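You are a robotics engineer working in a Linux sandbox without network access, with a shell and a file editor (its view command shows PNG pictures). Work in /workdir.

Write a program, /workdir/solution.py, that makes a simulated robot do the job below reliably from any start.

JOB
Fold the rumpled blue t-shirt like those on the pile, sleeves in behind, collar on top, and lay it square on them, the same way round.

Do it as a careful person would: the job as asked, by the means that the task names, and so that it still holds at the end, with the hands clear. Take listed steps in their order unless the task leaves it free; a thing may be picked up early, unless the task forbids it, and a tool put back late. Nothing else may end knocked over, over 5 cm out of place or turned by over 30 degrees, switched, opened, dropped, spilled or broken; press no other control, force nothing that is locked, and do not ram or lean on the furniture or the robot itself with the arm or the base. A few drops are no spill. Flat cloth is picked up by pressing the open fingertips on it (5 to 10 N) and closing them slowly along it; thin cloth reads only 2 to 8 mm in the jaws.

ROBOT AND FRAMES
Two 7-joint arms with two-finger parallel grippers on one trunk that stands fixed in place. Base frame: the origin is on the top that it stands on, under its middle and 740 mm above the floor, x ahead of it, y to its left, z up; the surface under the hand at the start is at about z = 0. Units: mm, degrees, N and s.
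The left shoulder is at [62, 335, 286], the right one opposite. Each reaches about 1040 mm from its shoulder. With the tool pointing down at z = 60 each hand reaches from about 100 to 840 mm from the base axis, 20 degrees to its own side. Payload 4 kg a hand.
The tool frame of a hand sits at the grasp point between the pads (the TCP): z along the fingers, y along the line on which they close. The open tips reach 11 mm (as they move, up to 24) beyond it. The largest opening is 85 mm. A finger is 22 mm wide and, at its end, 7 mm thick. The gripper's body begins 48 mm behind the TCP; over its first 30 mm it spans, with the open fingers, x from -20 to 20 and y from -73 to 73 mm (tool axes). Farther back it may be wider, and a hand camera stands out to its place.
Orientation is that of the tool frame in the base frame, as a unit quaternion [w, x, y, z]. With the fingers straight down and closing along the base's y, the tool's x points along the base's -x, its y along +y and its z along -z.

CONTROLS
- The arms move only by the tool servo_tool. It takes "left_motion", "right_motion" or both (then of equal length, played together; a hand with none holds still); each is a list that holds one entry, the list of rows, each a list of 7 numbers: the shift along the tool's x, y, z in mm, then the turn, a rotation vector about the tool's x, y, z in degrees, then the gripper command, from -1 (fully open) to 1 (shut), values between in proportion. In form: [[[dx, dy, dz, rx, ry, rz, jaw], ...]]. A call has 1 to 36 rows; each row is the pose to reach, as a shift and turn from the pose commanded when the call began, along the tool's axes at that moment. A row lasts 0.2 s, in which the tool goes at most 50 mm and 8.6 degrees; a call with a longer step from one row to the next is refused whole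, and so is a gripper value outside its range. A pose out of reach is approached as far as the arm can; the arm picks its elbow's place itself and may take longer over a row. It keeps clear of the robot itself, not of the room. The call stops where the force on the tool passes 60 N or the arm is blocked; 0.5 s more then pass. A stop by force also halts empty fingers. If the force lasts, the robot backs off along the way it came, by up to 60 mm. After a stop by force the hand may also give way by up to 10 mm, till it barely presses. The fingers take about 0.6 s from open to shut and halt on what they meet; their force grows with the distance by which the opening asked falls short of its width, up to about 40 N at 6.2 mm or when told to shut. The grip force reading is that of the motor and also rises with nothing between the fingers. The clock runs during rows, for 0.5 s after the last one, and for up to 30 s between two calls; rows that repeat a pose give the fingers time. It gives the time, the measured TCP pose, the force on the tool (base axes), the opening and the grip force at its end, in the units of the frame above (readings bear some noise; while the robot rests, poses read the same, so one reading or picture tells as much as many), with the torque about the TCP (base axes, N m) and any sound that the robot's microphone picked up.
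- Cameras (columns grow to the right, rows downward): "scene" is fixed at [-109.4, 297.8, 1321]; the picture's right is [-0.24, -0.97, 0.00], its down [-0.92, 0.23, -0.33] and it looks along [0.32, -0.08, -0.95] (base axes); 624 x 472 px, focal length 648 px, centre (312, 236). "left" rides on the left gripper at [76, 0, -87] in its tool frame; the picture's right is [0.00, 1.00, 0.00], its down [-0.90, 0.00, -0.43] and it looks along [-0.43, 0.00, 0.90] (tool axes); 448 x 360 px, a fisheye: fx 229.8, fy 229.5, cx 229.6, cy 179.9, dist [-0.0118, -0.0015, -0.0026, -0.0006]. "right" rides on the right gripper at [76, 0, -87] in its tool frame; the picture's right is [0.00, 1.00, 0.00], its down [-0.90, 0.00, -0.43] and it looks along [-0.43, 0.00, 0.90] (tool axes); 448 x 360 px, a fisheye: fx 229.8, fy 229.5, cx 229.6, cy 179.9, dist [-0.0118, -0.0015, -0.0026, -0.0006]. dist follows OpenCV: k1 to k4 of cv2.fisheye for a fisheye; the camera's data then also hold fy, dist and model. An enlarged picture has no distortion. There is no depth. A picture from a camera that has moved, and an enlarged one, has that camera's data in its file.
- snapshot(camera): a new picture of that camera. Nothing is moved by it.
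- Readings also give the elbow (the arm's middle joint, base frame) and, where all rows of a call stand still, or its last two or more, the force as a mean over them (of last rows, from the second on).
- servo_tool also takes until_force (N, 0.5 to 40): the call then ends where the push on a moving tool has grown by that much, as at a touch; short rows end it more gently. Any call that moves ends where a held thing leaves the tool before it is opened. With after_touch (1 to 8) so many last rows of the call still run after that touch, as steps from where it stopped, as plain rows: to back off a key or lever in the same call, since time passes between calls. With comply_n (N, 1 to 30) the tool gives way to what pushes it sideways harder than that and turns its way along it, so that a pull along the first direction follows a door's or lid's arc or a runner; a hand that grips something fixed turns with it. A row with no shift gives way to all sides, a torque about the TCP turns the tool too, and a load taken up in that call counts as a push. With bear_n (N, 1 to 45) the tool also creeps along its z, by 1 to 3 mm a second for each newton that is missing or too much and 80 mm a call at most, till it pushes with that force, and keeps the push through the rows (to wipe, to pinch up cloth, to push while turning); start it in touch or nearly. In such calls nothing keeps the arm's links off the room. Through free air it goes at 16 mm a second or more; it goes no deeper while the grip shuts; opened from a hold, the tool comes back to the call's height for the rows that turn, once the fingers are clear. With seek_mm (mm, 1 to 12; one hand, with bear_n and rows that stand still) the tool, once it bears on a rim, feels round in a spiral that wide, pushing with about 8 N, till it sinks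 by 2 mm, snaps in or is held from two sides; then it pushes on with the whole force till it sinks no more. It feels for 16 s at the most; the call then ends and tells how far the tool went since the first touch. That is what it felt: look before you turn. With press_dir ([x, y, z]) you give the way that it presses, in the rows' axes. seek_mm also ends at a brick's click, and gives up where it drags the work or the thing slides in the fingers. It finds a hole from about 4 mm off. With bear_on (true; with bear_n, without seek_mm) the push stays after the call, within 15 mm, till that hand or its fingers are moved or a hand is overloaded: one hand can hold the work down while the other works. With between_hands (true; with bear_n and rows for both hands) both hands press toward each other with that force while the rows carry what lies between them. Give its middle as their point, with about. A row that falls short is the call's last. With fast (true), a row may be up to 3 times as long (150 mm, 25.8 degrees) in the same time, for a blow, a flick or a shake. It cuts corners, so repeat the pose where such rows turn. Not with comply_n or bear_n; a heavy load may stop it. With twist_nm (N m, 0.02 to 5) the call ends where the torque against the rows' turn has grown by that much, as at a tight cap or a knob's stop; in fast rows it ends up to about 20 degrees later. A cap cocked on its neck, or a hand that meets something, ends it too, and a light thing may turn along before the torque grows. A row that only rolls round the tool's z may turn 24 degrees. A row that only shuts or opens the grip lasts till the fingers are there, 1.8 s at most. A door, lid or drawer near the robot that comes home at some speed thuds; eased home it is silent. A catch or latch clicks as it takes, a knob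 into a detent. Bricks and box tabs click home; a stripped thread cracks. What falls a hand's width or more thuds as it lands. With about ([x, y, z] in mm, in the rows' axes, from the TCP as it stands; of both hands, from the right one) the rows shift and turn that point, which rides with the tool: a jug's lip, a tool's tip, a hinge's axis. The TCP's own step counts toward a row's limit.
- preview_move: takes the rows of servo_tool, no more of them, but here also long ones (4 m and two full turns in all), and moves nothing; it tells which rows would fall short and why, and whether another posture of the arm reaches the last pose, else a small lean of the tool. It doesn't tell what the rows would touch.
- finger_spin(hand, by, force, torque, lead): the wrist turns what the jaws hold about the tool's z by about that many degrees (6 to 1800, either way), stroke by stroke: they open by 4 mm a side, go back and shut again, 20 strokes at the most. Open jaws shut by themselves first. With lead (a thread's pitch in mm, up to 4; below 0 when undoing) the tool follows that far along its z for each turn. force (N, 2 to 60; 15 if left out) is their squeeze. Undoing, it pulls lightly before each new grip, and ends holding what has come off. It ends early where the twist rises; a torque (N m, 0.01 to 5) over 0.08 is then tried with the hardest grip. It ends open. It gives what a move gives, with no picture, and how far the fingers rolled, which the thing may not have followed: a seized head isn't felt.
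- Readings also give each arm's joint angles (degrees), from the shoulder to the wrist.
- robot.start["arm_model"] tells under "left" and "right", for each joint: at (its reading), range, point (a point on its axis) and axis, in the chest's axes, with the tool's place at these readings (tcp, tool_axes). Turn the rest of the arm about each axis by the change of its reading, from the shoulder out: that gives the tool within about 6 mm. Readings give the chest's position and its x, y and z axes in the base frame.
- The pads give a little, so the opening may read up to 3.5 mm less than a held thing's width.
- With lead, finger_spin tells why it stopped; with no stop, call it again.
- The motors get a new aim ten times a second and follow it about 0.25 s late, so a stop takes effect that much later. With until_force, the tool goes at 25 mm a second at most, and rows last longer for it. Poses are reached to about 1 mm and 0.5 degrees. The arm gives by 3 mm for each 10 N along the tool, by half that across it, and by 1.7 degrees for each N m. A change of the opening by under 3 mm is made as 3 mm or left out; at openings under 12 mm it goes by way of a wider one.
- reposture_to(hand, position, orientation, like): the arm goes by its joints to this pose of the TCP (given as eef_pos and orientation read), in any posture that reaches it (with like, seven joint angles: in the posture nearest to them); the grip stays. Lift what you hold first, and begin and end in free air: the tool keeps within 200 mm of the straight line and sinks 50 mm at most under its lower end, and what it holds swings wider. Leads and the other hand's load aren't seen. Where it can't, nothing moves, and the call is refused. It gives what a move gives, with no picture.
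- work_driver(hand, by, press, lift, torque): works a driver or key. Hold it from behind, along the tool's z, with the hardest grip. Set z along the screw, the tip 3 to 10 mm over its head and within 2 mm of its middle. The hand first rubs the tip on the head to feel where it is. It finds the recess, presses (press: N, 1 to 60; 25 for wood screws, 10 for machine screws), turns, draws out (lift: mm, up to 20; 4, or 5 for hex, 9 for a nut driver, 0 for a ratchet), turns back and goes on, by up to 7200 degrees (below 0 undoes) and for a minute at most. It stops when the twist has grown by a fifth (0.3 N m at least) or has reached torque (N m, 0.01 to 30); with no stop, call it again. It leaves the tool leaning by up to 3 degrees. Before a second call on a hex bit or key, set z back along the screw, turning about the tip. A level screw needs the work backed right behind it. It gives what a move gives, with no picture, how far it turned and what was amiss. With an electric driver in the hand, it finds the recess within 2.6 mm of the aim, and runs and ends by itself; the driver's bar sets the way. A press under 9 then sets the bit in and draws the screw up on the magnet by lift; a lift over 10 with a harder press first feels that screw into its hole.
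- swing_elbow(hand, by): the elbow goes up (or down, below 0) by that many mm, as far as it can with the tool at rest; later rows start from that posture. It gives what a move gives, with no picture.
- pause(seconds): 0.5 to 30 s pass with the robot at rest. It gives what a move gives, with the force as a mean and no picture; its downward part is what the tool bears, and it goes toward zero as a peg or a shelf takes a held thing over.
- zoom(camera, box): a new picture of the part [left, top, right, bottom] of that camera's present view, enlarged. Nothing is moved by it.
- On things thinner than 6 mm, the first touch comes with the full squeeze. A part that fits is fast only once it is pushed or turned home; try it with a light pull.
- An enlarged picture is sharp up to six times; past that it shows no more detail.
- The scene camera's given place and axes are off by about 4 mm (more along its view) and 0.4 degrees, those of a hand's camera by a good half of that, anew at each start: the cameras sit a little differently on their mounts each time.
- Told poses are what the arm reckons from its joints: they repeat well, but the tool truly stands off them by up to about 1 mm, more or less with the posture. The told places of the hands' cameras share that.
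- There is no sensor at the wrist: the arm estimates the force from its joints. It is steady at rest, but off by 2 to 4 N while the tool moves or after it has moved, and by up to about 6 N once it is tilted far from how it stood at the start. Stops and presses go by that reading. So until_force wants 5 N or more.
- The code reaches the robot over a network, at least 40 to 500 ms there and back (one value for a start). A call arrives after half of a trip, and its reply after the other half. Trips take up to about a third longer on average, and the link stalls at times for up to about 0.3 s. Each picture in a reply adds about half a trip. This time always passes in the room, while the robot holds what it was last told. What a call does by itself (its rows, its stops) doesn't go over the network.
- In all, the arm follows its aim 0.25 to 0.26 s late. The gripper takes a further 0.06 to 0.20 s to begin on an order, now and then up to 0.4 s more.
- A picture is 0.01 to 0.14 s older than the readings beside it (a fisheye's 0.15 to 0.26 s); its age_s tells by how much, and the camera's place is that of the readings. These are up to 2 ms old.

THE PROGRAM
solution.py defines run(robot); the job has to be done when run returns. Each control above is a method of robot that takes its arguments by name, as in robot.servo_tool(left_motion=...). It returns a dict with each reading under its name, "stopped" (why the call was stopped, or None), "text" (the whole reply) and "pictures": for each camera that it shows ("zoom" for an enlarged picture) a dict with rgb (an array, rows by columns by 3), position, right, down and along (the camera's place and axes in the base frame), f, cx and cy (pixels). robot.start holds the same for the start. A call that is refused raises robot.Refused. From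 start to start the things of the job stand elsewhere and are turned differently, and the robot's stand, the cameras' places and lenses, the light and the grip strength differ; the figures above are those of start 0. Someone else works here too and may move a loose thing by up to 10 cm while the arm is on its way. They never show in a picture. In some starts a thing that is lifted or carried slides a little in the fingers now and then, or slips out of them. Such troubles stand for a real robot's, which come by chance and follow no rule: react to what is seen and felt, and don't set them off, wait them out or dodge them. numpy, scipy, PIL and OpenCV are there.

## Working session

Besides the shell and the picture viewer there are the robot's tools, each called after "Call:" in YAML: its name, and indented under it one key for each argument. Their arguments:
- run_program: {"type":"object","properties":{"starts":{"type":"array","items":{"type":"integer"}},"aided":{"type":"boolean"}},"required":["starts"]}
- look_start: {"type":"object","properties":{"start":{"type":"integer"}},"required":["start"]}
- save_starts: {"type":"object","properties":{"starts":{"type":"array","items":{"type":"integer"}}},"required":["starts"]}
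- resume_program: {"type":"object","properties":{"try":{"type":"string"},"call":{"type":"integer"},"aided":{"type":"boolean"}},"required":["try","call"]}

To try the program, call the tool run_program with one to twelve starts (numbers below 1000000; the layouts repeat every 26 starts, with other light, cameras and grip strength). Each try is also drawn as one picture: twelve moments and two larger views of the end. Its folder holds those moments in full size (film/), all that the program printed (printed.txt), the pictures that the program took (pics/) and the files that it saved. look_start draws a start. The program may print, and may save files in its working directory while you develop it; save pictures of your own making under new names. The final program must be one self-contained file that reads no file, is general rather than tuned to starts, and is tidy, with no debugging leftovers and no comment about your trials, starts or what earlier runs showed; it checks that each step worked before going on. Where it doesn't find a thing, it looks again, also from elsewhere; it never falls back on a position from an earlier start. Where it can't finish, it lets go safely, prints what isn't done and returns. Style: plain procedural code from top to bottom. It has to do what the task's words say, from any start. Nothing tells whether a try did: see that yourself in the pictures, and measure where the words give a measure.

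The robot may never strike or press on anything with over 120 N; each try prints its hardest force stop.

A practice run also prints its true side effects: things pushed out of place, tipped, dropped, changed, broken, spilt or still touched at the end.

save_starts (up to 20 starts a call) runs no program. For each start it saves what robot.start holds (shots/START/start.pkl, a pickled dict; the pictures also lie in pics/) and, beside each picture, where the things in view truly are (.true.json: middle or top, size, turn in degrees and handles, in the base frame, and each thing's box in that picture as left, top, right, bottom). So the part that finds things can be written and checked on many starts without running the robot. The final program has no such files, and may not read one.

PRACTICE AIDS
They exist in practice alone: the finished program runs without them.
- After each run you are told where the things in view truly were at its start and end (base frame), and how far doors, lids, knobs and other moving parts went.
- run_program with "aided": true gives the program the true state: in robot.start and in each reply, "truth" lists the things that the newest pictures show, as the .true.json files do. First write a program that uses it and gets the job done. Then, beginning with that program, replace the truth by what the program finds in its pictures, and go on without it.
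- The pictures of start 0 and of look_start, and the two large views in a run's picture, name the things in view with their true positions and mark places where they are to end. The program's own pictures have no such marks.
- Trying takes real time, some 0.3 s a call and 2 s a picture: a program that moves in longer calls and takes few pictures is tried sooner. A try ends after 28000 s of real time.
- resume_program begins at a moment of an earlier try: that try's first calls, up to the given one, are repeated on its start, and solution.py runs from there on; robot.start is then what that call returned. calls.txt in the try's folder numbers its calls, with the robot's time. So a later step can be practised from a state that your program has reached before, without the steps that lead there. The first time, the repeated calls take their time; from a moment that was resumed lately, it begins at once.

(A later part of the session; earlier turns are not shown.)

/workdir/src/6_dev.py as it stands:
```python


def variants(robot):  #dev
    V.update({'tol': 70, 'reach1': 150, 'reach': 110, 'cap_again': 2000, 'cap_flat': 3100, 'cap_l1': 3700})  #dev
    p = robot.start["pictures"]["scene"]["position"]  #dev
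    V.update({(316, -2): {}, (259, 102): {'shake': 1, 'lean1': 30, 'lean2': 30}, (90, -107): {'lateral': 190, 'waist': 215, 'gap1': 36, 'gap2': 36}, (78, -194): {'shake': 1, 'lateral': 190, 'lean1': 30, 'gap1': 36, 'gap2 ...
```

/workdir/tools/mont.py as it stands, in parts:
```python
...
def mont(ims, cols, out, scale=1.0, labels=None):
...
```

View /workdir/runs/009_start17/film.png

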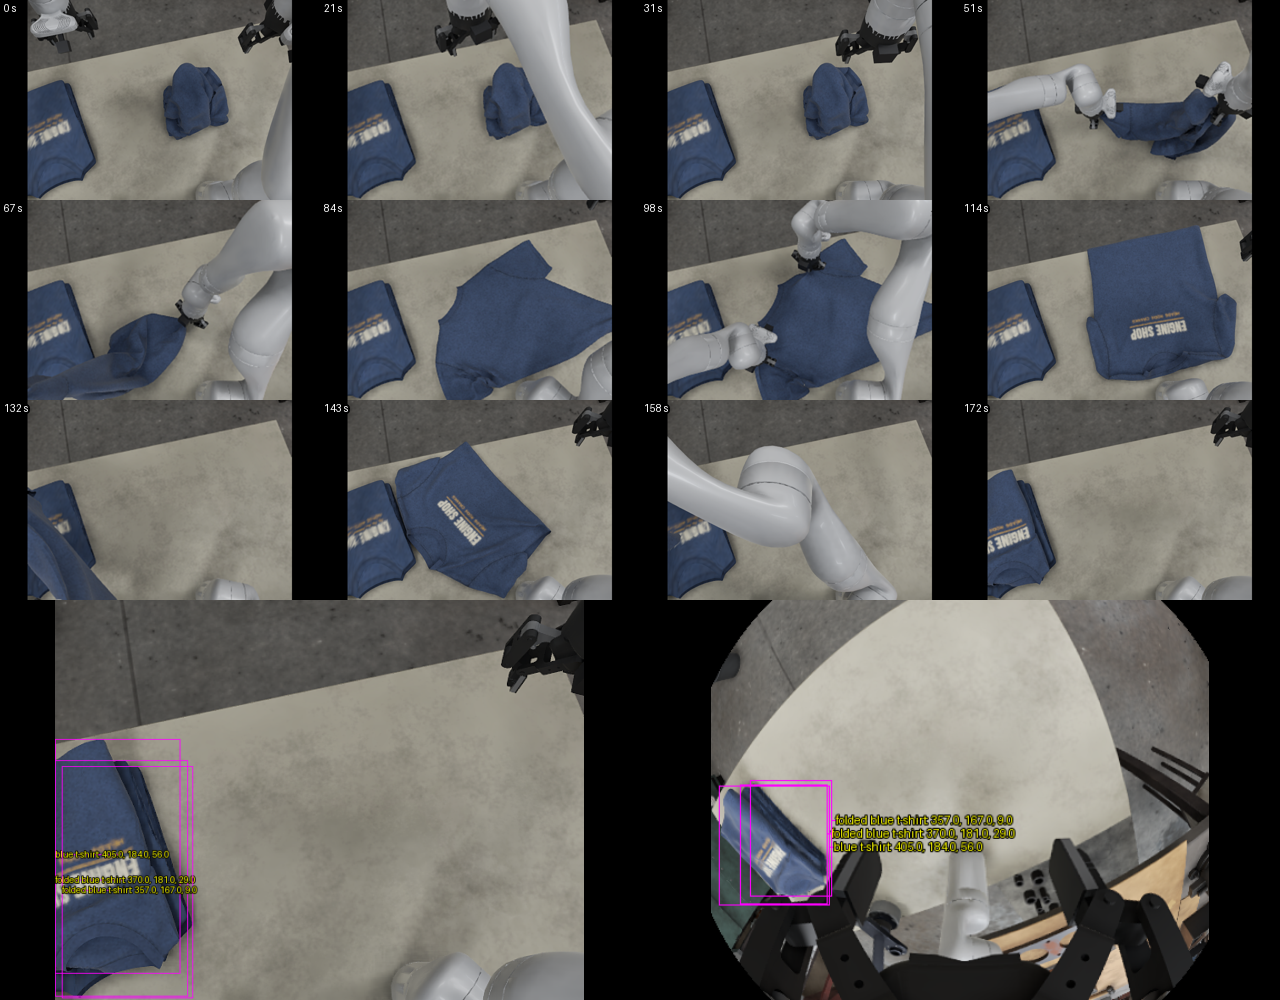

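```bash
cd /workdir; cat tools/seq.py; cat tools/mont.py; cat tools/lanes.py; cat runs/009_start17/printed.txt | head -20; tail -5 runs/009_start17/calls.txt | cut -c1-300; cat runs/009_start18/log.txt | cut -c1-250 | tail -12
```

```text
# seq.py RUN starts... : plan views of every look at the shirt, one row a start
import sys; sys.path[:0]=['/workdir/tools']
from looks import *
def looks(d):
    L=open(d+'/log.txt').read().split('\n'); fs={c:sorted(glob.glob(d+f'/pics/*_{c}.png'))[1:] for c in('left','right','scene')}; k={c:0 for c in fs}; out=[]; last=None
    for j,l in enumerate(L):
        m=re.match(r'\s+(\d+) snap (\w+)',l)
        if not m: continue
        c=m.group(2); f=fs[c][k[c]] if k[c]<len(fs[c]) else None; k[c]+=1
        if c!='scene': last=(f,int(m.group(1)))
        elif last and last[1]==int(m.group(1))-1:
            what=next((x for x in L[j+1:] if re.match('heap|corner|lay flat|length fold|side fold|final|Trace',x)),'end')
            out.append((last[0],what.split()[0],last[1]))
    return out
if __name__=='__main__':
    rows=[]
    for i in sys.argv[2:]:
        rows.append([(draw(f,int(i),200,55 if w=='final' else 5,S.pile_box()[0][0] if 0 else (complex(*LAY[str(int(i)%26)]['pile'][0]) if w=='final' else None)),f'{i}.{n} {w}') for f,w,n in looks(f'/workdir/runs/{sys.argv[1]}_start{i}')[1:] if f])
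    n=max(map(len,rows)); z=np.zeros((400,400,3),np.uint8)
    flat=[x for r in rows for x in r+[(z,'')]*(n-len(r))]
    mont([x[0] for x in flat],n,'/workdir/view/a.png',min(1,1900/400/n),[x[1] for x in flat])
import sys, numpy as np, cv2
def mont(ims, cols, out, scale=1.0, labels=None):
    ims=[cv2.imread(i) if isinstance(i,str) else i for i in ims]
    h=max(i.shape[0] for i in ims); w=max(i.shape[1] for i in ims)
    rows=(len(ims)+cols-1)//cols
    M=np.zeros((rows*h,cols*w,3),np.uint8)
    for k,i in enumerate(ims):
        i=i.copy()
        if labels: cv2.putText(i,str(labels[k]),(5,25),0,0.8,(0,255,255),2)
        M[k//cols*h:k//cols*h+i.shape[0],k%cols*w:k%cols*w+i.shape[1]]=i
    if scale!=1: M=cv2.resize(M,None,fx=scale,fy=scale,interpolation=cv2.INTER_AREA)
    cv2.imwrite(out,M)
if __name__=='__main__':
    import os
    mont(sys.argv[4:],int(sys.argv[2]),sys.argv[1],float(sys.argv[3]),[os.path.basename(a)[:-4] for a in sys.argv[4:]])
# writes src/6_dev.py from a dict start -> variant
import pickle,sys
def write(base,lanes):
    T={}
    for i,v in lanes.items():
        p=pickle.load(open(f'/workdir/shots/{i}/start.pkl','rb'))['pictures']['scene']['position']; T[(round(float(p[0])),round(float(p[1])))]=v
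    assert len(T)==len(lanes)
    open('/workdir/src/6_dev.py','w').write(f'''

def variants(robot):  #dev
    V.update({base!r})  #dev
    p = robot.start["pictures"]["scene"]["position"]  #dev
    V.update({T!r}.get((round(float(p[0])), round(float(p[1]))), {{}})); log(V)  #dev
''')
54 158.2 s snapshot
55 169.7 s servo_tool
56 170.9 s servo_tool
57 171.2 s snapshot
58 171.6 s snapshot
  27 snap left
  28 t 42.1 real 82  l[443,9,423] f[0,-2,1] o85.2 J[29,29,-23,48,12,104,-37] r[354,-500,423] f[3,2,0] o85.2 J[-28,3,3,82,0,95,1]
  29 snap left
  30 snap left
  31 snap left
  32 snap left
  33 t 45.5 real 90  l[443,8,423] f[0,-2,1] o85.2 J[29,29,-23,48,12,104,-37] r[354,-500,424] f[3,2,0] o85.2 J[-28,3,3,82,0,95,1]
  34 snap left
  35 snap left
  36 snap left
  37 snap left
  38 snap scene
```

```bash
cd /workdir; python3 - <<'E'
from PIL import Image
fs=['052_right','063_left','075_left']
ims=[Image.open(f'runs/009_start17/pics/{f}.png').convert('RGB').resize((896,720),Image.LANCZOS) for f in fs]+[Image.open('runs/009_start17/pics/064_scene.png').convert('RGB').resize((896,678),Image.LANCZOS)]
o=Image.new('RGB',(1792,1440))
for i,m in enumerate(ims): o.paste(m,((i%2)*896,(i//2)*720))
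o.save('view/a.png')
E
```

```text
(no output)
```

View /workdir/view/a.png

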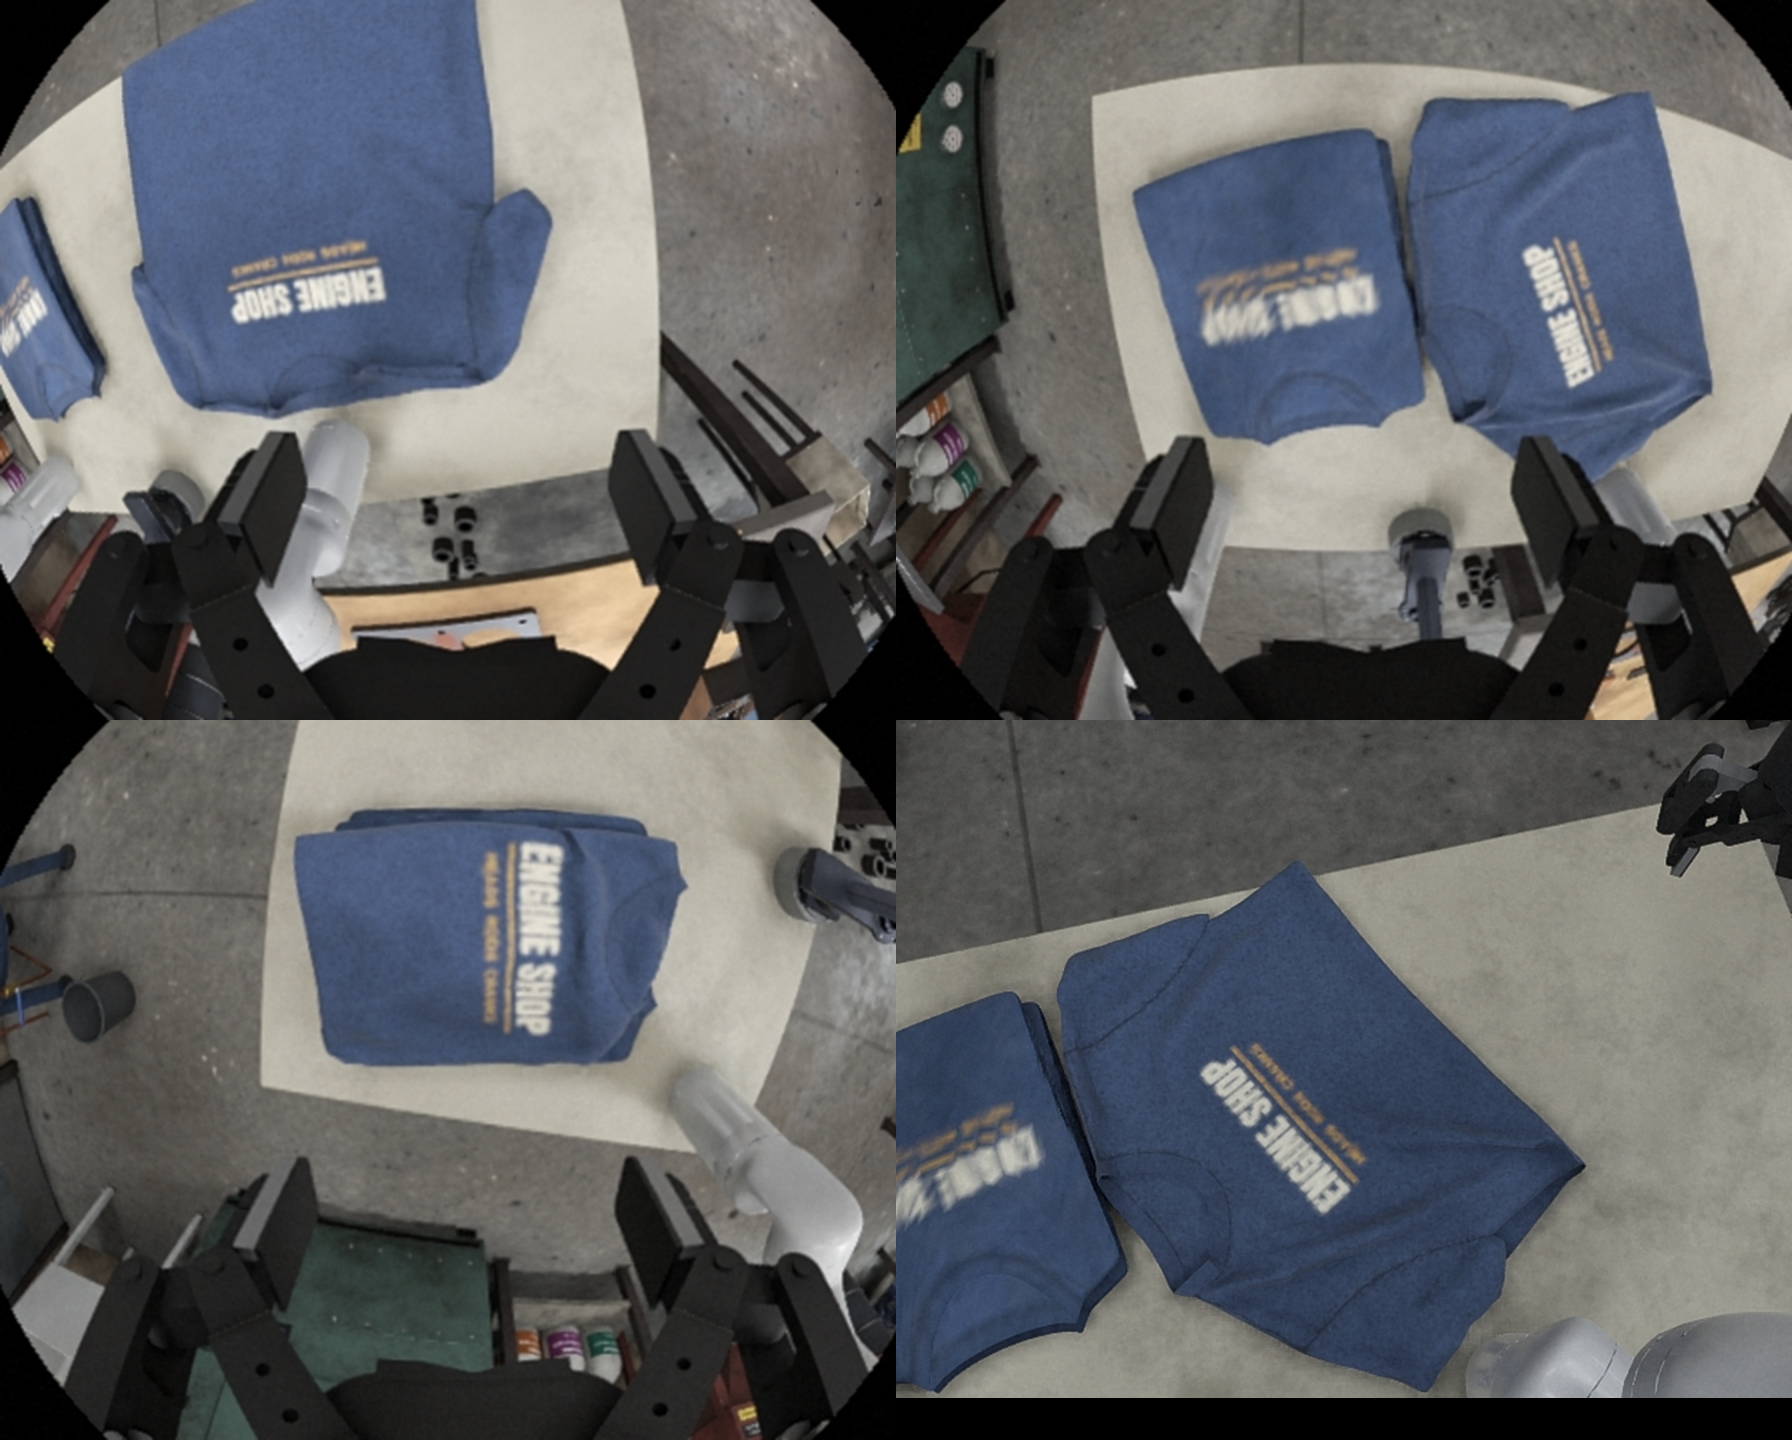

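```bash
cd /workdir; python3 tools/seq.py 009 17 4 2 7 8 16 >/dev/null; python3 - <<'E'
import sys; sys.path[:0]=['tools']
from mont import mont
import glob
fs=sorted(glob.glob('runs/009_start18/pics/*_left.png'))+sorted(glob.glob('runs/009_start18/pics/*_right.png'))
print(len(fs))
fs=sorted(fs,key=lambda f:f.split('/')[-1])[:20]
mont(fs,5,'view/b.png',0.8,[f.split('/')[-1][:-4] for f in fs])
E
```

```text
30
```

View /workdir/view/a.png

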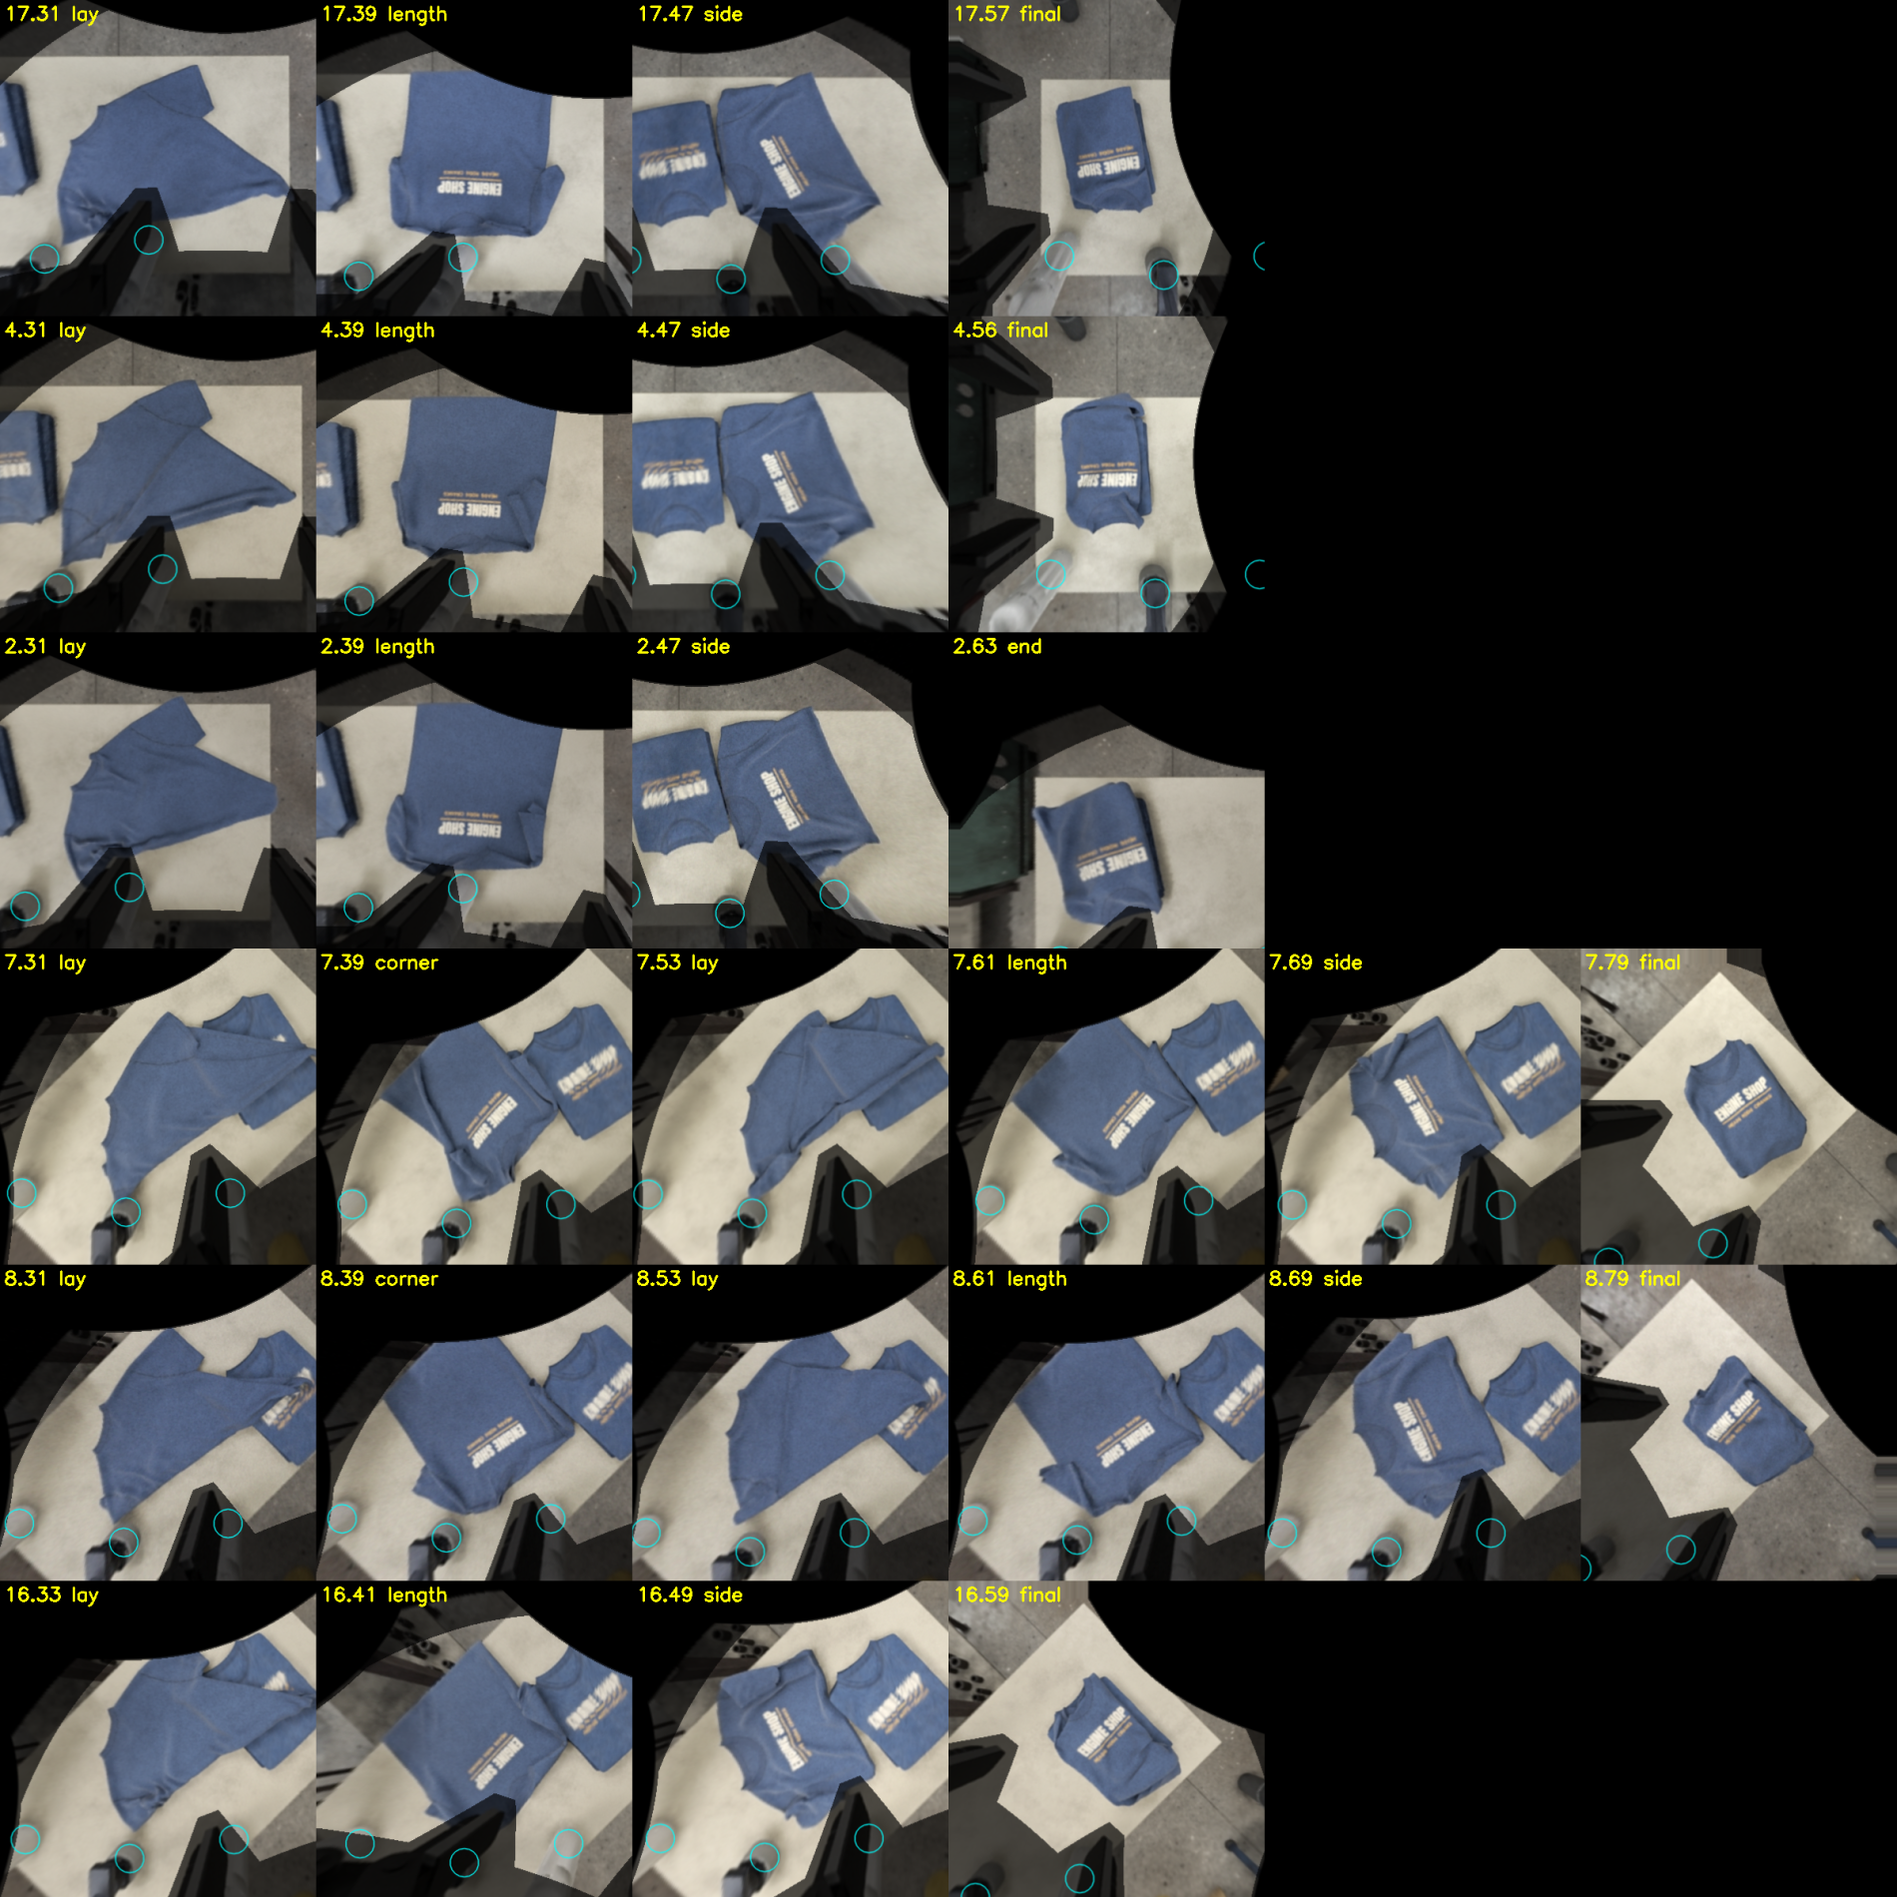

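View /workdir/view/b.png

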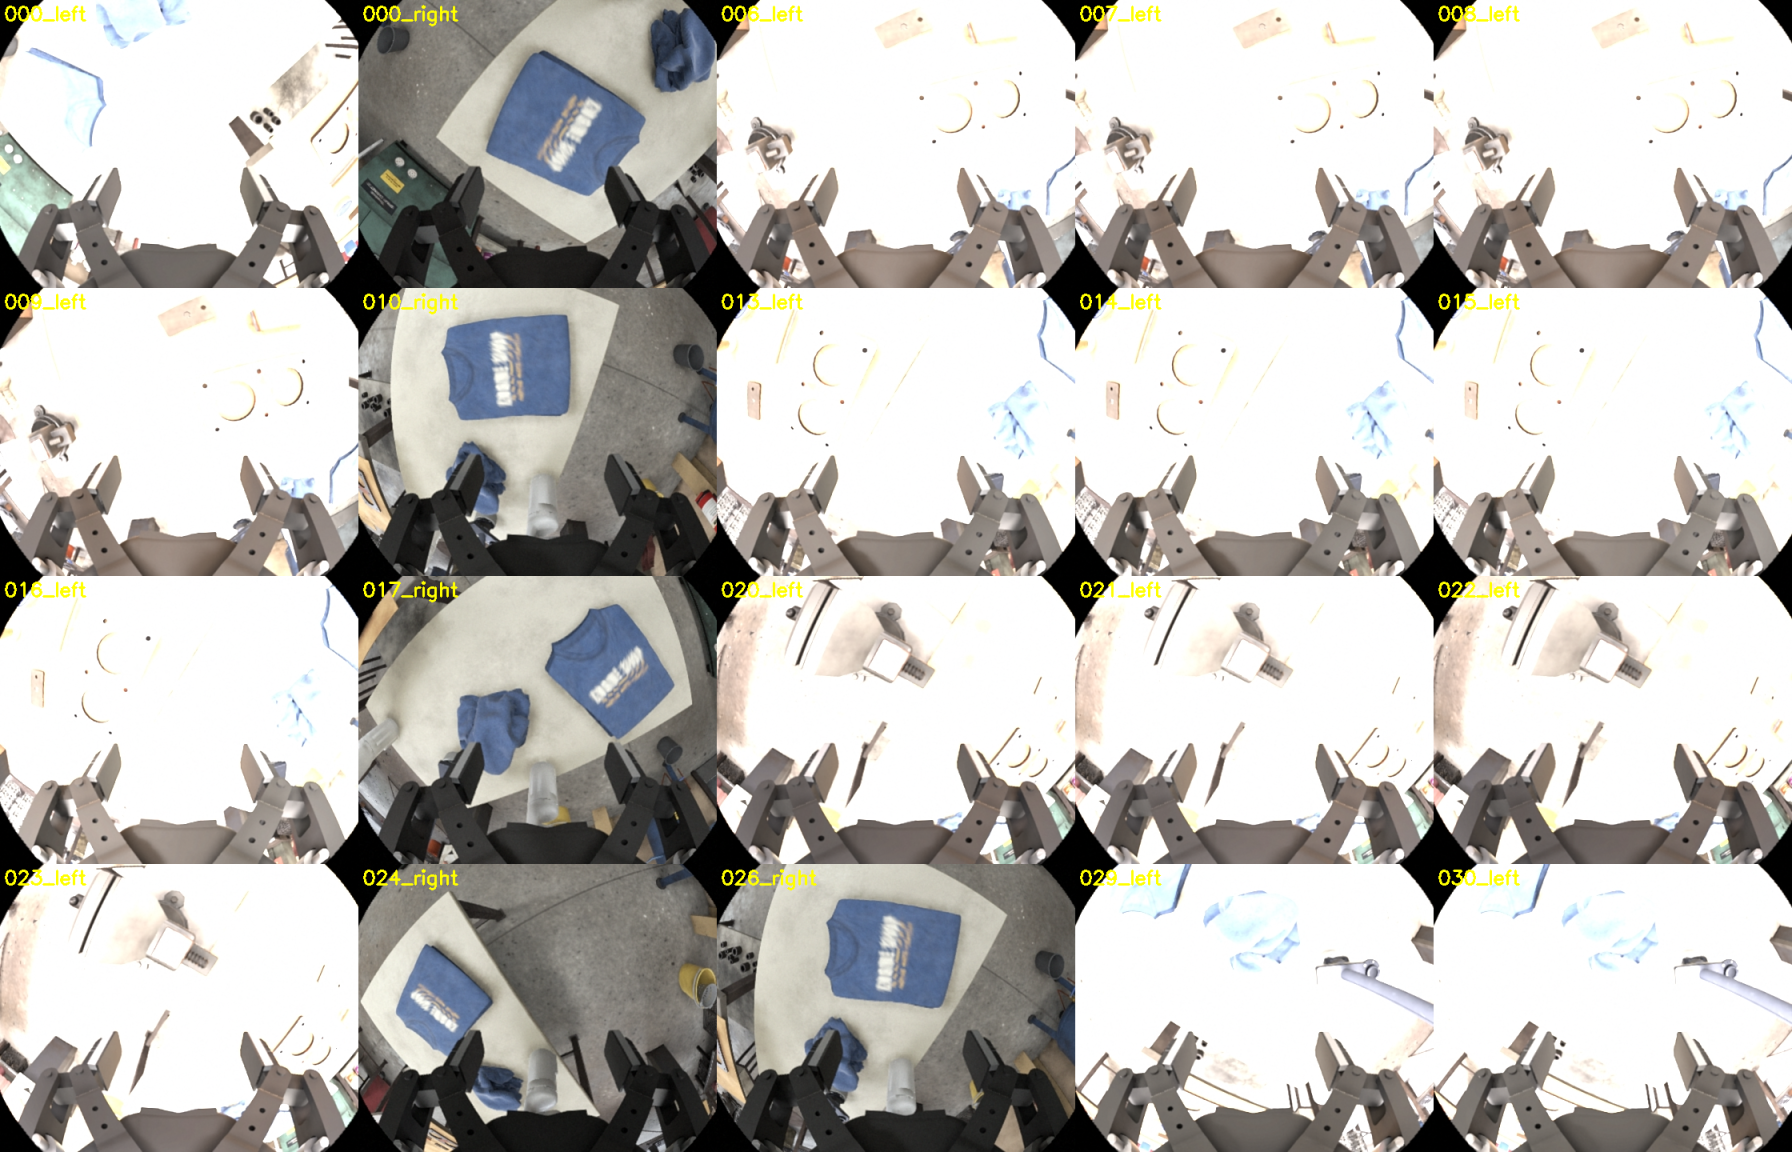

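```bash
cd /workdir; which gcc cc g++ clang tcc rustc go; python3 -c "import numba" ; python3 -c "import mujoco"; pip list 2>/dev/null | head -40; ls exp; cat tools/cloth.py | head -80; python3 - <<'E'
import glob,cv2,numpy as np
for f in sorted(glob.glob('shots/*/pics/*.png')):
    a=cv2.imread(f); o=(a.min(2)>245).mean(); p=np.percentile(a,90)
    if o>0.05 or p<110: print(f,round(o,2),p)
E
```

```text
e1.py
e2.py
e3.py
lib.py
import numpy as np, mujoco, time, cv2
from scipy.spatial import Delaunay
def pattern(h=36):
    half=[(0,25),(37,19),(73,0),(204,62),(349,189),(292,289),(242,279),(245,660),(0,660)]
    poly=np.array(half+[(-x,y) for x,y in half[-2:0:-1]],float); B=[]
    for a,b in zip(poly,np.roll(poly,-1,0)):
        n=max(1,int(round(np.linalg.norm(b-a)/h))); B+=[a+(b-a)*i/n for i in range(n)]
    pf=poly.astype(np.float32); d=lambda p:cv2.pointPolygonTest(pf,(float(p[0]),float(p[1])),True)
    I=[(x+(j%2)*h/2,y) for j,y in enumerate(np.arange(660,0,-h*0.866)) for x in np.arange(-12,13)*h]
    P=np.array(B+[p for p in I if d(p)>0.55*h]); T=Delaunay(P).simplices
    ar=lambda t:np.cross(np.r_[P[t[1]]-P[t[0]],0],np.r_[P[t[2]]-P[t[0]],0])[2]
    T=np.array([t if ar(t)>0 else t[::-1] for t in T if d(P[t].mean(0))>2 and abs(ar(t))>50])
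    return P,T
def model(P,T,extra='',young=3e3,selfc='auto',dt=0.004):
    pts=np.c_[P[:,0],P[:,1],P[:,0]*0+5]/1000
    return mujoco.MjModel.from_xml_string(f'''<mujoco><size memory="100M"/><option timestep="{dt}" solver="CG" iterations="25" tolerance="1e-5" jacobian="sparse" integrator="Euler"/>
<worldbody><geom type="plane" size="3 3 .1" friction="0.6"/>{extra}
<flexcomp name="c" type="direct" dim="2" radius="0.002" mass="0.16" point="{' '.join(map(str,pts.ravel()))}" element="{' '.join(map(str,T.ravel()))}">
<edge equality="true" solref="0.008 1" solimp="0.97 0.99 0.001"/><contact selfcollide="{selfc}" internal="false" condim="3" friction="0.6" solref="0.008 1"/>
<elasticity young="{young}" poisson="0" thickness="0.006" elastic2d="bend"/></flexcomp></worldbody></mujoco>''')
if __name__=='__main__':
    P,T=pattern(); print(len(P),len(T))
    for sc in('none','auto'):
        m=model(P,T,selfc=sc); d=mujoco.MjData(m); m.dof_damping[:]=0.16/len(P)*4
        mujoco.mj_forward(m,d); i=np.argmin(np.linalg.norm(P-[0,330],axis=1)); m.dof_armature[3*i:3*i+3]=1e3; t=time.time()
        for k in range(1250):
            d.qvel[3*i:3*i+3]=[0,0,0.25 if k<600 else -0.2]; mujoco.mj_step(m,d)
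            if k%250==249: print(sc,k,round(time.time()-t,1),d.ncon,np.round(np.ptp(d.flexvert_xpos,axis=0)*1000))
shots/18/pics/000_left.png 0.62 255.0which: no gcc in (/usr/local/sbin:/usr/local/bin:/usr/sbin:/usr/bin:/sbin:/bin)
which: no cc in (/usr/local/sbin:/usr/local/bin:/usr/sbin:/usr/bin:/sbin:/bin)
which: no g++ in (/usr/local/sbin:/usr/local/bin:/usr/sbin:/usr/bin:/sbin:/bin)
which: no clang in (/usr/local/sbin:/usr/local/bin:/usr/sbin:/usr/bin:/sbin:/bin)
which: no tcc in (/usr/local/sbin:/usr/local/bin:/usr/sbin:/usr/bin:/sbin:/bin)
which: no rustc in (/usr/local/sbin:/usr/local/bin:/usr/sbin:/usr/bin:/sbin:/bin)
which: no go in (/usr/local/sbin:/usr/local/bin:/usr/sbin:/usr/bin:/sbin:/bin)
Traceback (most recent call last):
  File "<string>", line 1, in <module>
    import numba
ModuleNotFoundError: No module named 'numba'
```

```bash
cd /workdir; cat tools/looks.py; cat tools/mock.py | head -120; cat shots/17/pics/000_scene.true.json | head -60
```

```text
# plan views of the pictures on which a yoke search was made: looks.py RUN which starts...
import sys; sys.path[:0]=['/workdir/tools']
from real import *
import re
def snaps(d):
    # (file, following log lines) for each hand picture
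    L=open(d+'/log.txt').read().split('\n'); fs={c:sorted(glob.glob(d+f'/pics/*_{c}.png'))[1:] for c in('left','right','scene')}; k={c:0 for c in fs}; out=[]
    for j,l in enumerate(L):
        m=re.match(r'\s+\d+ snap (\w+)',l)
        if m:
            c=m.group(1); nxt=[x for x in L[j+1:j+3] if not x.startswith(' ')]
            if k[c]<len(fs[c]): out.append((fs[c][k[c]],c,nxt[0] if nxt else ''))
            k[c]+=1
    return out
def draw(f,i,half=200,z=5,c=None):
    setup(i); p=load(f); v=S.find_shirt(S.plan_view(p)); im=planrgb(p,z)
    for b in (0,60+330j,60-330j): line(im,b+45*S.turn(np.arange(0,360,20)),(255,255,0),True)
    return crop(im,c if c is not None else S.PLAN[v['shirt']].mean() if v['shirt'].any() else 300-200j,half)
if __name__=='__main__':
    ims=[];lab=[]
    for i in sys.argv[3:]:
        ys=[s for s in snaps(f'/workdir/runs/{sys.argv[1]}_start{i}') if s[2].startswith('yoke') and s[1]!='scene']
        for k in map(int,sys.argv[2].split(',')):
            if k<len(ys): ims.append(draw(ys[k][0],int(i))); lab.append(f'{i}.{k}')
    mont(ims,4 if len(ims)<=12 else 6,'/workdir/view/a.png',1.0 if len(ims)<=12 else 0.75,lab)
# rough stand-in for the robot: single-layer cloth without self contact, kinematic arms, flat rendering
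import sys,os,pickle,json,time,numpy as np,cv2,mujoco
sys.path[:0]=['/workdir/tools','/workdir']
from scipy.spatial.transform import Rotation as Rot
from cloth import pattern
from kin import Arm
from geo import project
H=('left','right'); LAY=json.load(open('/workdir/tools/layouts.json')); LAY['10']['c']=[290,-180]
for i,p in {0:[[-200,-200],-135],3:[[-195,-205],-140],9:[[-260,-215],-135],14:[[-220,-200],-130],21:[[-200,200],-45],24:[[-200,190],-50],5:[[145,-620],-90],23:[[90,-600],-92]}.items():
    if not LAY[str(i)]['pile']: LAY[str(i)]['pile']=p
if os.path.exists('/workdir/tools/piles.json'):
    for i,p in json.load(open('/workdir/tools/piles.json')).items(): LAY[i]['pile']=p
def seg(a,b,c,d):
    t=np.linspace(0,1,9)[:,None]; return np.linalg.norm((a+t*(b-a))[:,None]-(c+t*(d-c))[None],axis=-1).min()
class Refused(Exception): pass
class Robot:
    Refused=Refused
    def __init__(s,i,young=1.2e4):
        s.start=pickle.load(open(f'/workdir/shots/{i%26}/start.pkl','rb')); s.r=dict(s.start); s.L=L=LAY[str(i%26)]; s.rng=np.random.default_rng(i); s.film=[]; s.warn=[]
        s.P,s.T=pattern(33); n=s.n=len(s.P); pc,py=L['pile']; s.pc=complex(*pc); s.pd=np.exp(1j*np.radians(py+90)); s.tc=complex(*L['c']); s.td=np.exp(1j*np.radians(L['a']))
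        q=(s.P[:,0]+1j*(s.P[:,1]-330))*np.exp(2j*np.pi*s.rng.random())+complex(*L['heap'])
        bodies=''.join(f'<body name="b{k}" pos="{q[k].real/1e3} {q[k].imag/1e3} 0.05"><joint type="slide" axis="1 0 0"/><joint type="slide" axis="0 1 0"/><joint type="slide" axis="0 0 1"/><geom size="0.004" mass="{0.16/n}" contype="0" conaffinity="1" friction="0.6" solref="0.01 1"/></body>' for k in range(n))
        s.m=m=mujoco.MjModel.from_xml_string(f'''<mujoco><size memory="60M"/><option timestep="0.005" solver="CG" iterations="30" tolerance="1e-5" jacobian="sparse"/>
<worldbody><geom type="plane" size="3 3 .1" friction="0.6" conaffinity="0"/><geom type="box" size=".186 .143 .039" pos="{pc[0]/1e3} {pc[1]/1e3} 0" euler="0 0 {py+90}" friction="0.6" conaffinity="0"/>{bodies}</worldbody>
<deformable><flex name="c" dim="2" radius="0.002" body="{' '.join(f'b{k}' for k in range(n))}" vertex="{' '.join(['0']*3*n)}" element="{' '.join(map(str,s.T.ravel()))}"><contact contype="0" conaffinity="0" selfcollide="none" internal="false"/>
<elasticity young="{young}" poisson="0" thickness="0.006" elastic2d="bend"/></flex></deformable><equality><flex flex="c" solref="0.01 1" solimp="0.97 0.99 0.001"/></equality></mujoco>''')
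        s.d=mujoco.MjData(m); m.dof_damping[:]=0.16/n*4; s.x0=np.c_[q.real,q.imag,q.real*0+50]; s.pins={h:{} for h in H}; s.layer=np.zeros(n); s.clock=0; s.M0=m.dof_M0.copy()
        s.arm={h:Arm(s.start,h) for h in H}; s.q={h:np.array(s.start[h+'_joint angles'],float) for h in H}; s.gap={h:85 for h in H}
        s.pose={h:(np.array(s.r[h+'_eef_pos'],float),Rot.from_quat(np.roll(s.r[h+'_orientation'],-1))) for h in H}
        k=int(np.argmin(np.linalg.norm(s.P-[s.rng.normal()*50,330+s.rng.normal()*50],axis=1))); s.pins['left']={k:np.zeros(3)}; s.mass(); hp=np.array(L['heap'],float)
        for z,tt,j in((550,2,0),(550,1,0),(250,1.2,25),(130,.6,25),(20,.6,0)): s.step({'left':np.r_[hp+s.rng.normal(size=2)*j,z]},tt)
        s.pins['left']={}; s.mass(); s.step({},0.6); x=s.X(); s.d.qpos[:]+=np.tile(np.r_[hp-(x[:,:2].max(0)+x[:,:2].min(0))/2,0],n)/1e3; s.heap=True
    def X(s): return s.x0+s.d.qpos.reshape(-1,3)*1e3
    def mass(s):
        s.m.dof_M0[:]=s.M0; s.m.dof_armature[:]=0
        for h in H:
            for k in s.pins[h]: s.m.dof_M0[3*k:3*k+3]=100; s.m.dof_armature[3*k:3*k+3]=100
    def floor(s,p):
        q=(p[...,0]+1j*p[...,1]-s.pc)/s.pd; return 39.*((abs(q.real)<186)&(abs(q.imag)<143))
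    def step(s,tips,T):
        N=int(round(T/0.005)); x=s.X(); idx=[];v=[]
        for h,p in tips.items():
            for k,o in s.pins[h].items(): idx.append(k); v.append((p+o-x[k])/1e3/T)
        if idx: s.frozen=False
        if getattr(s,'frozen',0): return
        if not idx and abs(s.d.qvel).max()<0.01 and s.clock: return
        for j in range(N):
            if idx: s.d.qvel.reshape(-1,3)[idx]=v
            mujoco.mj_step(s.m,s.d)
        s.clock+=1; x=s.X(); h=x[:,2]-s.floor(x); s.layer=np.where(h>14,s.clock+h/50,s.layer)
    def tip(s,h): return s.pose[h][0]+s.pose[h][1].apply([0,0,24])
    def grip(s,h,g):
        if g>1 and s.pins[h]:
            s.pins[h]={}; s.mass()
            if getattr(s,'taut',None) is not None and not any(s.pins.values()) and os.environ.get('IDEAL'):
                a,b=[complex(*s.tip(k)[:2]) for k in H]; mid=(a+b)/2; u=(a-b)/abs(a-b); n=1j*u*np.sign(((s.taut-mid)/(1j*u)).real)
                sg=1 if s.rng.random()<.7 else -1; Q=(s.P[:,0]*(1 if s.rng.random()<.5 else -1)+1j*s.P[:,1]-(-349+189j))/(.784+.621j); z=mid+sg*u*(379-Q.real)+n*(abs(Q.imag)-80)
                x=np.c_[z.real,z.imag,z.real*0]; x[:,2]=s.floor(x)+5; s.d.qpos[:]=((x-s.x0)/1e3).ravel(); s.d.qvel[:]=0; s.layer=s.clock+(Q.imag>0)*1.; s.frozen=True
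            if not any(s.pins.values()): s.taut=None
        if g<1<s.gap[h]:
            p=s.tip(h); x=s.X(); e=s.pose[h][1].inv().apply(x-p); dist=np.hypot(e[:,0],e[:,1]*0.7); ok=np.where((dist<27)&(abs(x[:,2]-p[2])<(90 if s.heap else 30)))[0]
            if len(ok):
                if s.heap: ok=[ok[np.argmax(s.layer[ok])]]; s.heap=False
                pick=[]
                for k in sorted(ok,key=lambda k:dist[k]):
                    if all(np.linalg.norm(s.P[k]-s.P[j])>70 for j in pick): pick.append(k)
                s.pins[h]={k:np.r_[(x[k]-p)[:2],0] for k in pick}; s.mass(); s.say('grip',h,[s.P[k].round().tolist() for k in pick])
        s.gap[h]=g
    def say(s,*a): print('   MOCK',*a,file=open('log.txt','a'))
    def check(s,hs):
        W={}; pts={}
        for h in H:
            if h in hs:
                s.q[h],e=s.arm[h].ik(s.pose[h][0],s.pose[h][1].as_matrix(),s.q[h],it=12,margin=1); W['ik '+h]=(-e*300,-8)
            p,R,P,A=s.arm[h].fk(s.q[h]); pts[h]=[P[1],P[3],P[5],s.tip(h)]
            W['mast '+h]=(min(seg(a,b,np.array([-25,0,0.]),np.array([-25,0,900.])) for a,b in zip(pts[h],pts[h][1:])),85)
        W['arms']=(min(seg(a,b,c,d) for a,b in zip(pts['left'],pts['left'][1:]) for c,d in zip(pts['right'],pts['right'][1:])),130)
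        x=s.X(); q=(x[:,0]+1j*x[:,1]-s.tc)/s.td; W['off table']=(-((abs(q.real)>600)|(abs(q.imag)>350)).mean()*100,-25)
        for k,(v,lim) in W.items():
            if v<lim: s.w[k]=min(s.w.get(k,1e9),round(v))
    def reply(s,dt,stopped=None):
        s.r['t']=round(s.r['t']+dt,1); s.r['stopped']=stopped; s.r['text']=''
        for h in H:
            s.r[h+'_eef_pos']=s.pose[h][0].tolist(); s.r[h+'_orientation']=np.roll(s.pose[h][1].as_quat(),1).tolist(); s.r[h+'_joint angles']=s.q[h].tolist()
            s.r[h+'_opening']=5.0 if s.pins[h] else round(s.gap[h],1)
        return dict(s.r)
    def servo_tool(s,fast=False,bear_n=None,until_force=None,**kw):
        rows={h:np.array(kw[h+'_motion'][0]) for h in H if h+'_motion' in kw}; k=3 if fast else 1; s.w={}; stopped=None
        assert not(fast and bear_n) and len({len(r) for r in rows.values()})==1
        for h,r in rows.items():
            assert 0<len(r)<=36 and np.isfinite(r).all(); a=np.vstack([np.zeros(7),r]); R=Rot.from_rotvec(a[:,3:6],degrees=True)
            if np.linalg.norm(np.diff(a[:,:3],axis=0),axis=1).max()>50*k or np.degrees((R[:-1].inv()*R[1:]).magnitude()).max()>8.6*k: s.say('STEP TOO LONG'); raise Refused('step')
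        if bear_n:
            for h in rows: p=s.tip(h); s.pose[h][0][2]+=s.floor(p)+3-p[2]
        p0=dict(s.pose)
        for i in range(len(r)):
            for h in rows: s.pose[h]=(p0[h][0]+p0[h][1].apply(rows[h][i,:3]),p0[h][1]*Rot.from_rotvec(rows[h][i,3:6],degrees=True))
            s.step({h:s.tip(h) for h in H},0.2)
            for h in rows: s.grip(h,(1-rows[h][i,6])*42.5)
            s.check(rows)
            if all(s.pins.values()):
                x=s.X(); e=max(np.linalg.norm(x[a]-x[b])-np.linalg.norm(s.P[a]-s.P[b]) for a in s.pins['left'] for b in s.pins['right'])
                if e>0 and until_force: stopped='touch'; break
                if e>25: s.w['overstretch']=round(e)
        s.step({h:s.tip(h) for h in H},0.6)
        if until_force: s.taut=complex(*(s.tip('left')+s.tip('right'))[:2])/2
        if s.w: s.say('WARN',s.w); s.warn.append(s.w)
        return s.reply(0.2*(i+1)+0.8+(1.8 if bear_n else 0),stopped)
    def pause(s,seconds): s.step({h:s.tip(h) for h in H},seconds); return s.reply(seconds)
    def reposture_to(s,hand,position,orientation,like=None):
        s.pose[hand]=(np.array(position),Rot.from_quat(np.roll(orientation,-1))); s.q[hand]=s.arm[hand].ik(position,s.pose[hand][1].as_matrix(),like)[0]; return s.reply(8)
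    def render(s,p,shape):
        c,r=np.meshgrid(np.arange(shape[1])-p['cx'],np.arange(shape[0])-p['cy']); rr=np.hypot(c,r)/p['f']+1e-9
        th=rr*(1+0.0135*rr*rr) if 'model' in p else np.arctan(rr); k=np.sin(th)/rr/p['f']
        D=(c*k)[...,None]*p['right']+(r*k)[...,None]*p['down']+np.cos(th)[...,None]*p['along']
        def hit(z): t=(z-p['position'][2])/np.minimum(D[...,2],-1e-3); return complex(*p['position'][:2])+t*(D[...,0]+1j*D[...,1])
        im=np.full((*shape,3),(110,105,100),np.uint8); g=hit(0); q=(g-s.tc)/s.td; im[(abs(q.real)<600)&(abs(q.imag)<350)]=(200,195,170)
        for b in(0,-70,60+330j,60-330j): im[abs(g-b)<46]=(60,62,70) if abs(b)<100 else (225,225,225)
        for z in(5,20,35):
            q=(hit(z)-s.pc)/s.pd-186; a=abs(q.imag); im[(q.real>-372)&(a<143)&(q.real<-np.where(a<73,25*(1-(a/73)**2),.473*(a-73)))]=(75,100,155) if z>30 else (50,65,110)
{"time_s": 0.0, "things": [{"name": "blue t-shirt", "centre": [392.0, -363.0, 45.0], "corners": [[449.0, -269.0, 1.0], [283.0, -247.0, 2.0], [288.0, -466.0, 1.0], [462.0, -438.0, 86.0]], "top_z": 133.0, "own_corners": [[404.0, -360.0, 55.0], [346.0, -291.0, 1.0], [396.0, -337.0, 1.0], [279.0, -418.0, 1.0]], "lies_open": 0.13, "neck": [356.0, -376.0, 4.0], "box": [320, 148, 475, 330]}, {"name": "folded blue t-shirt", "centre": [370.0, 181.0, 29.0], "size": [286.0, 372.0, 20.0], "yaw": 101.0, "tilt": 0, "foot_top_z": [20.0, 39.0], "box": [0, 189, 156, 467]}, {"name": "folded blue t-shirt", "centre": [357.0, 167.0, 9.0], "size": [286.0, 372.0, 20.0], "yaw": 99.0, "tilt": 0, "foot_top_z": [-4.0, 22.0], "box": [8, 196, 162, 469]}]}
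```

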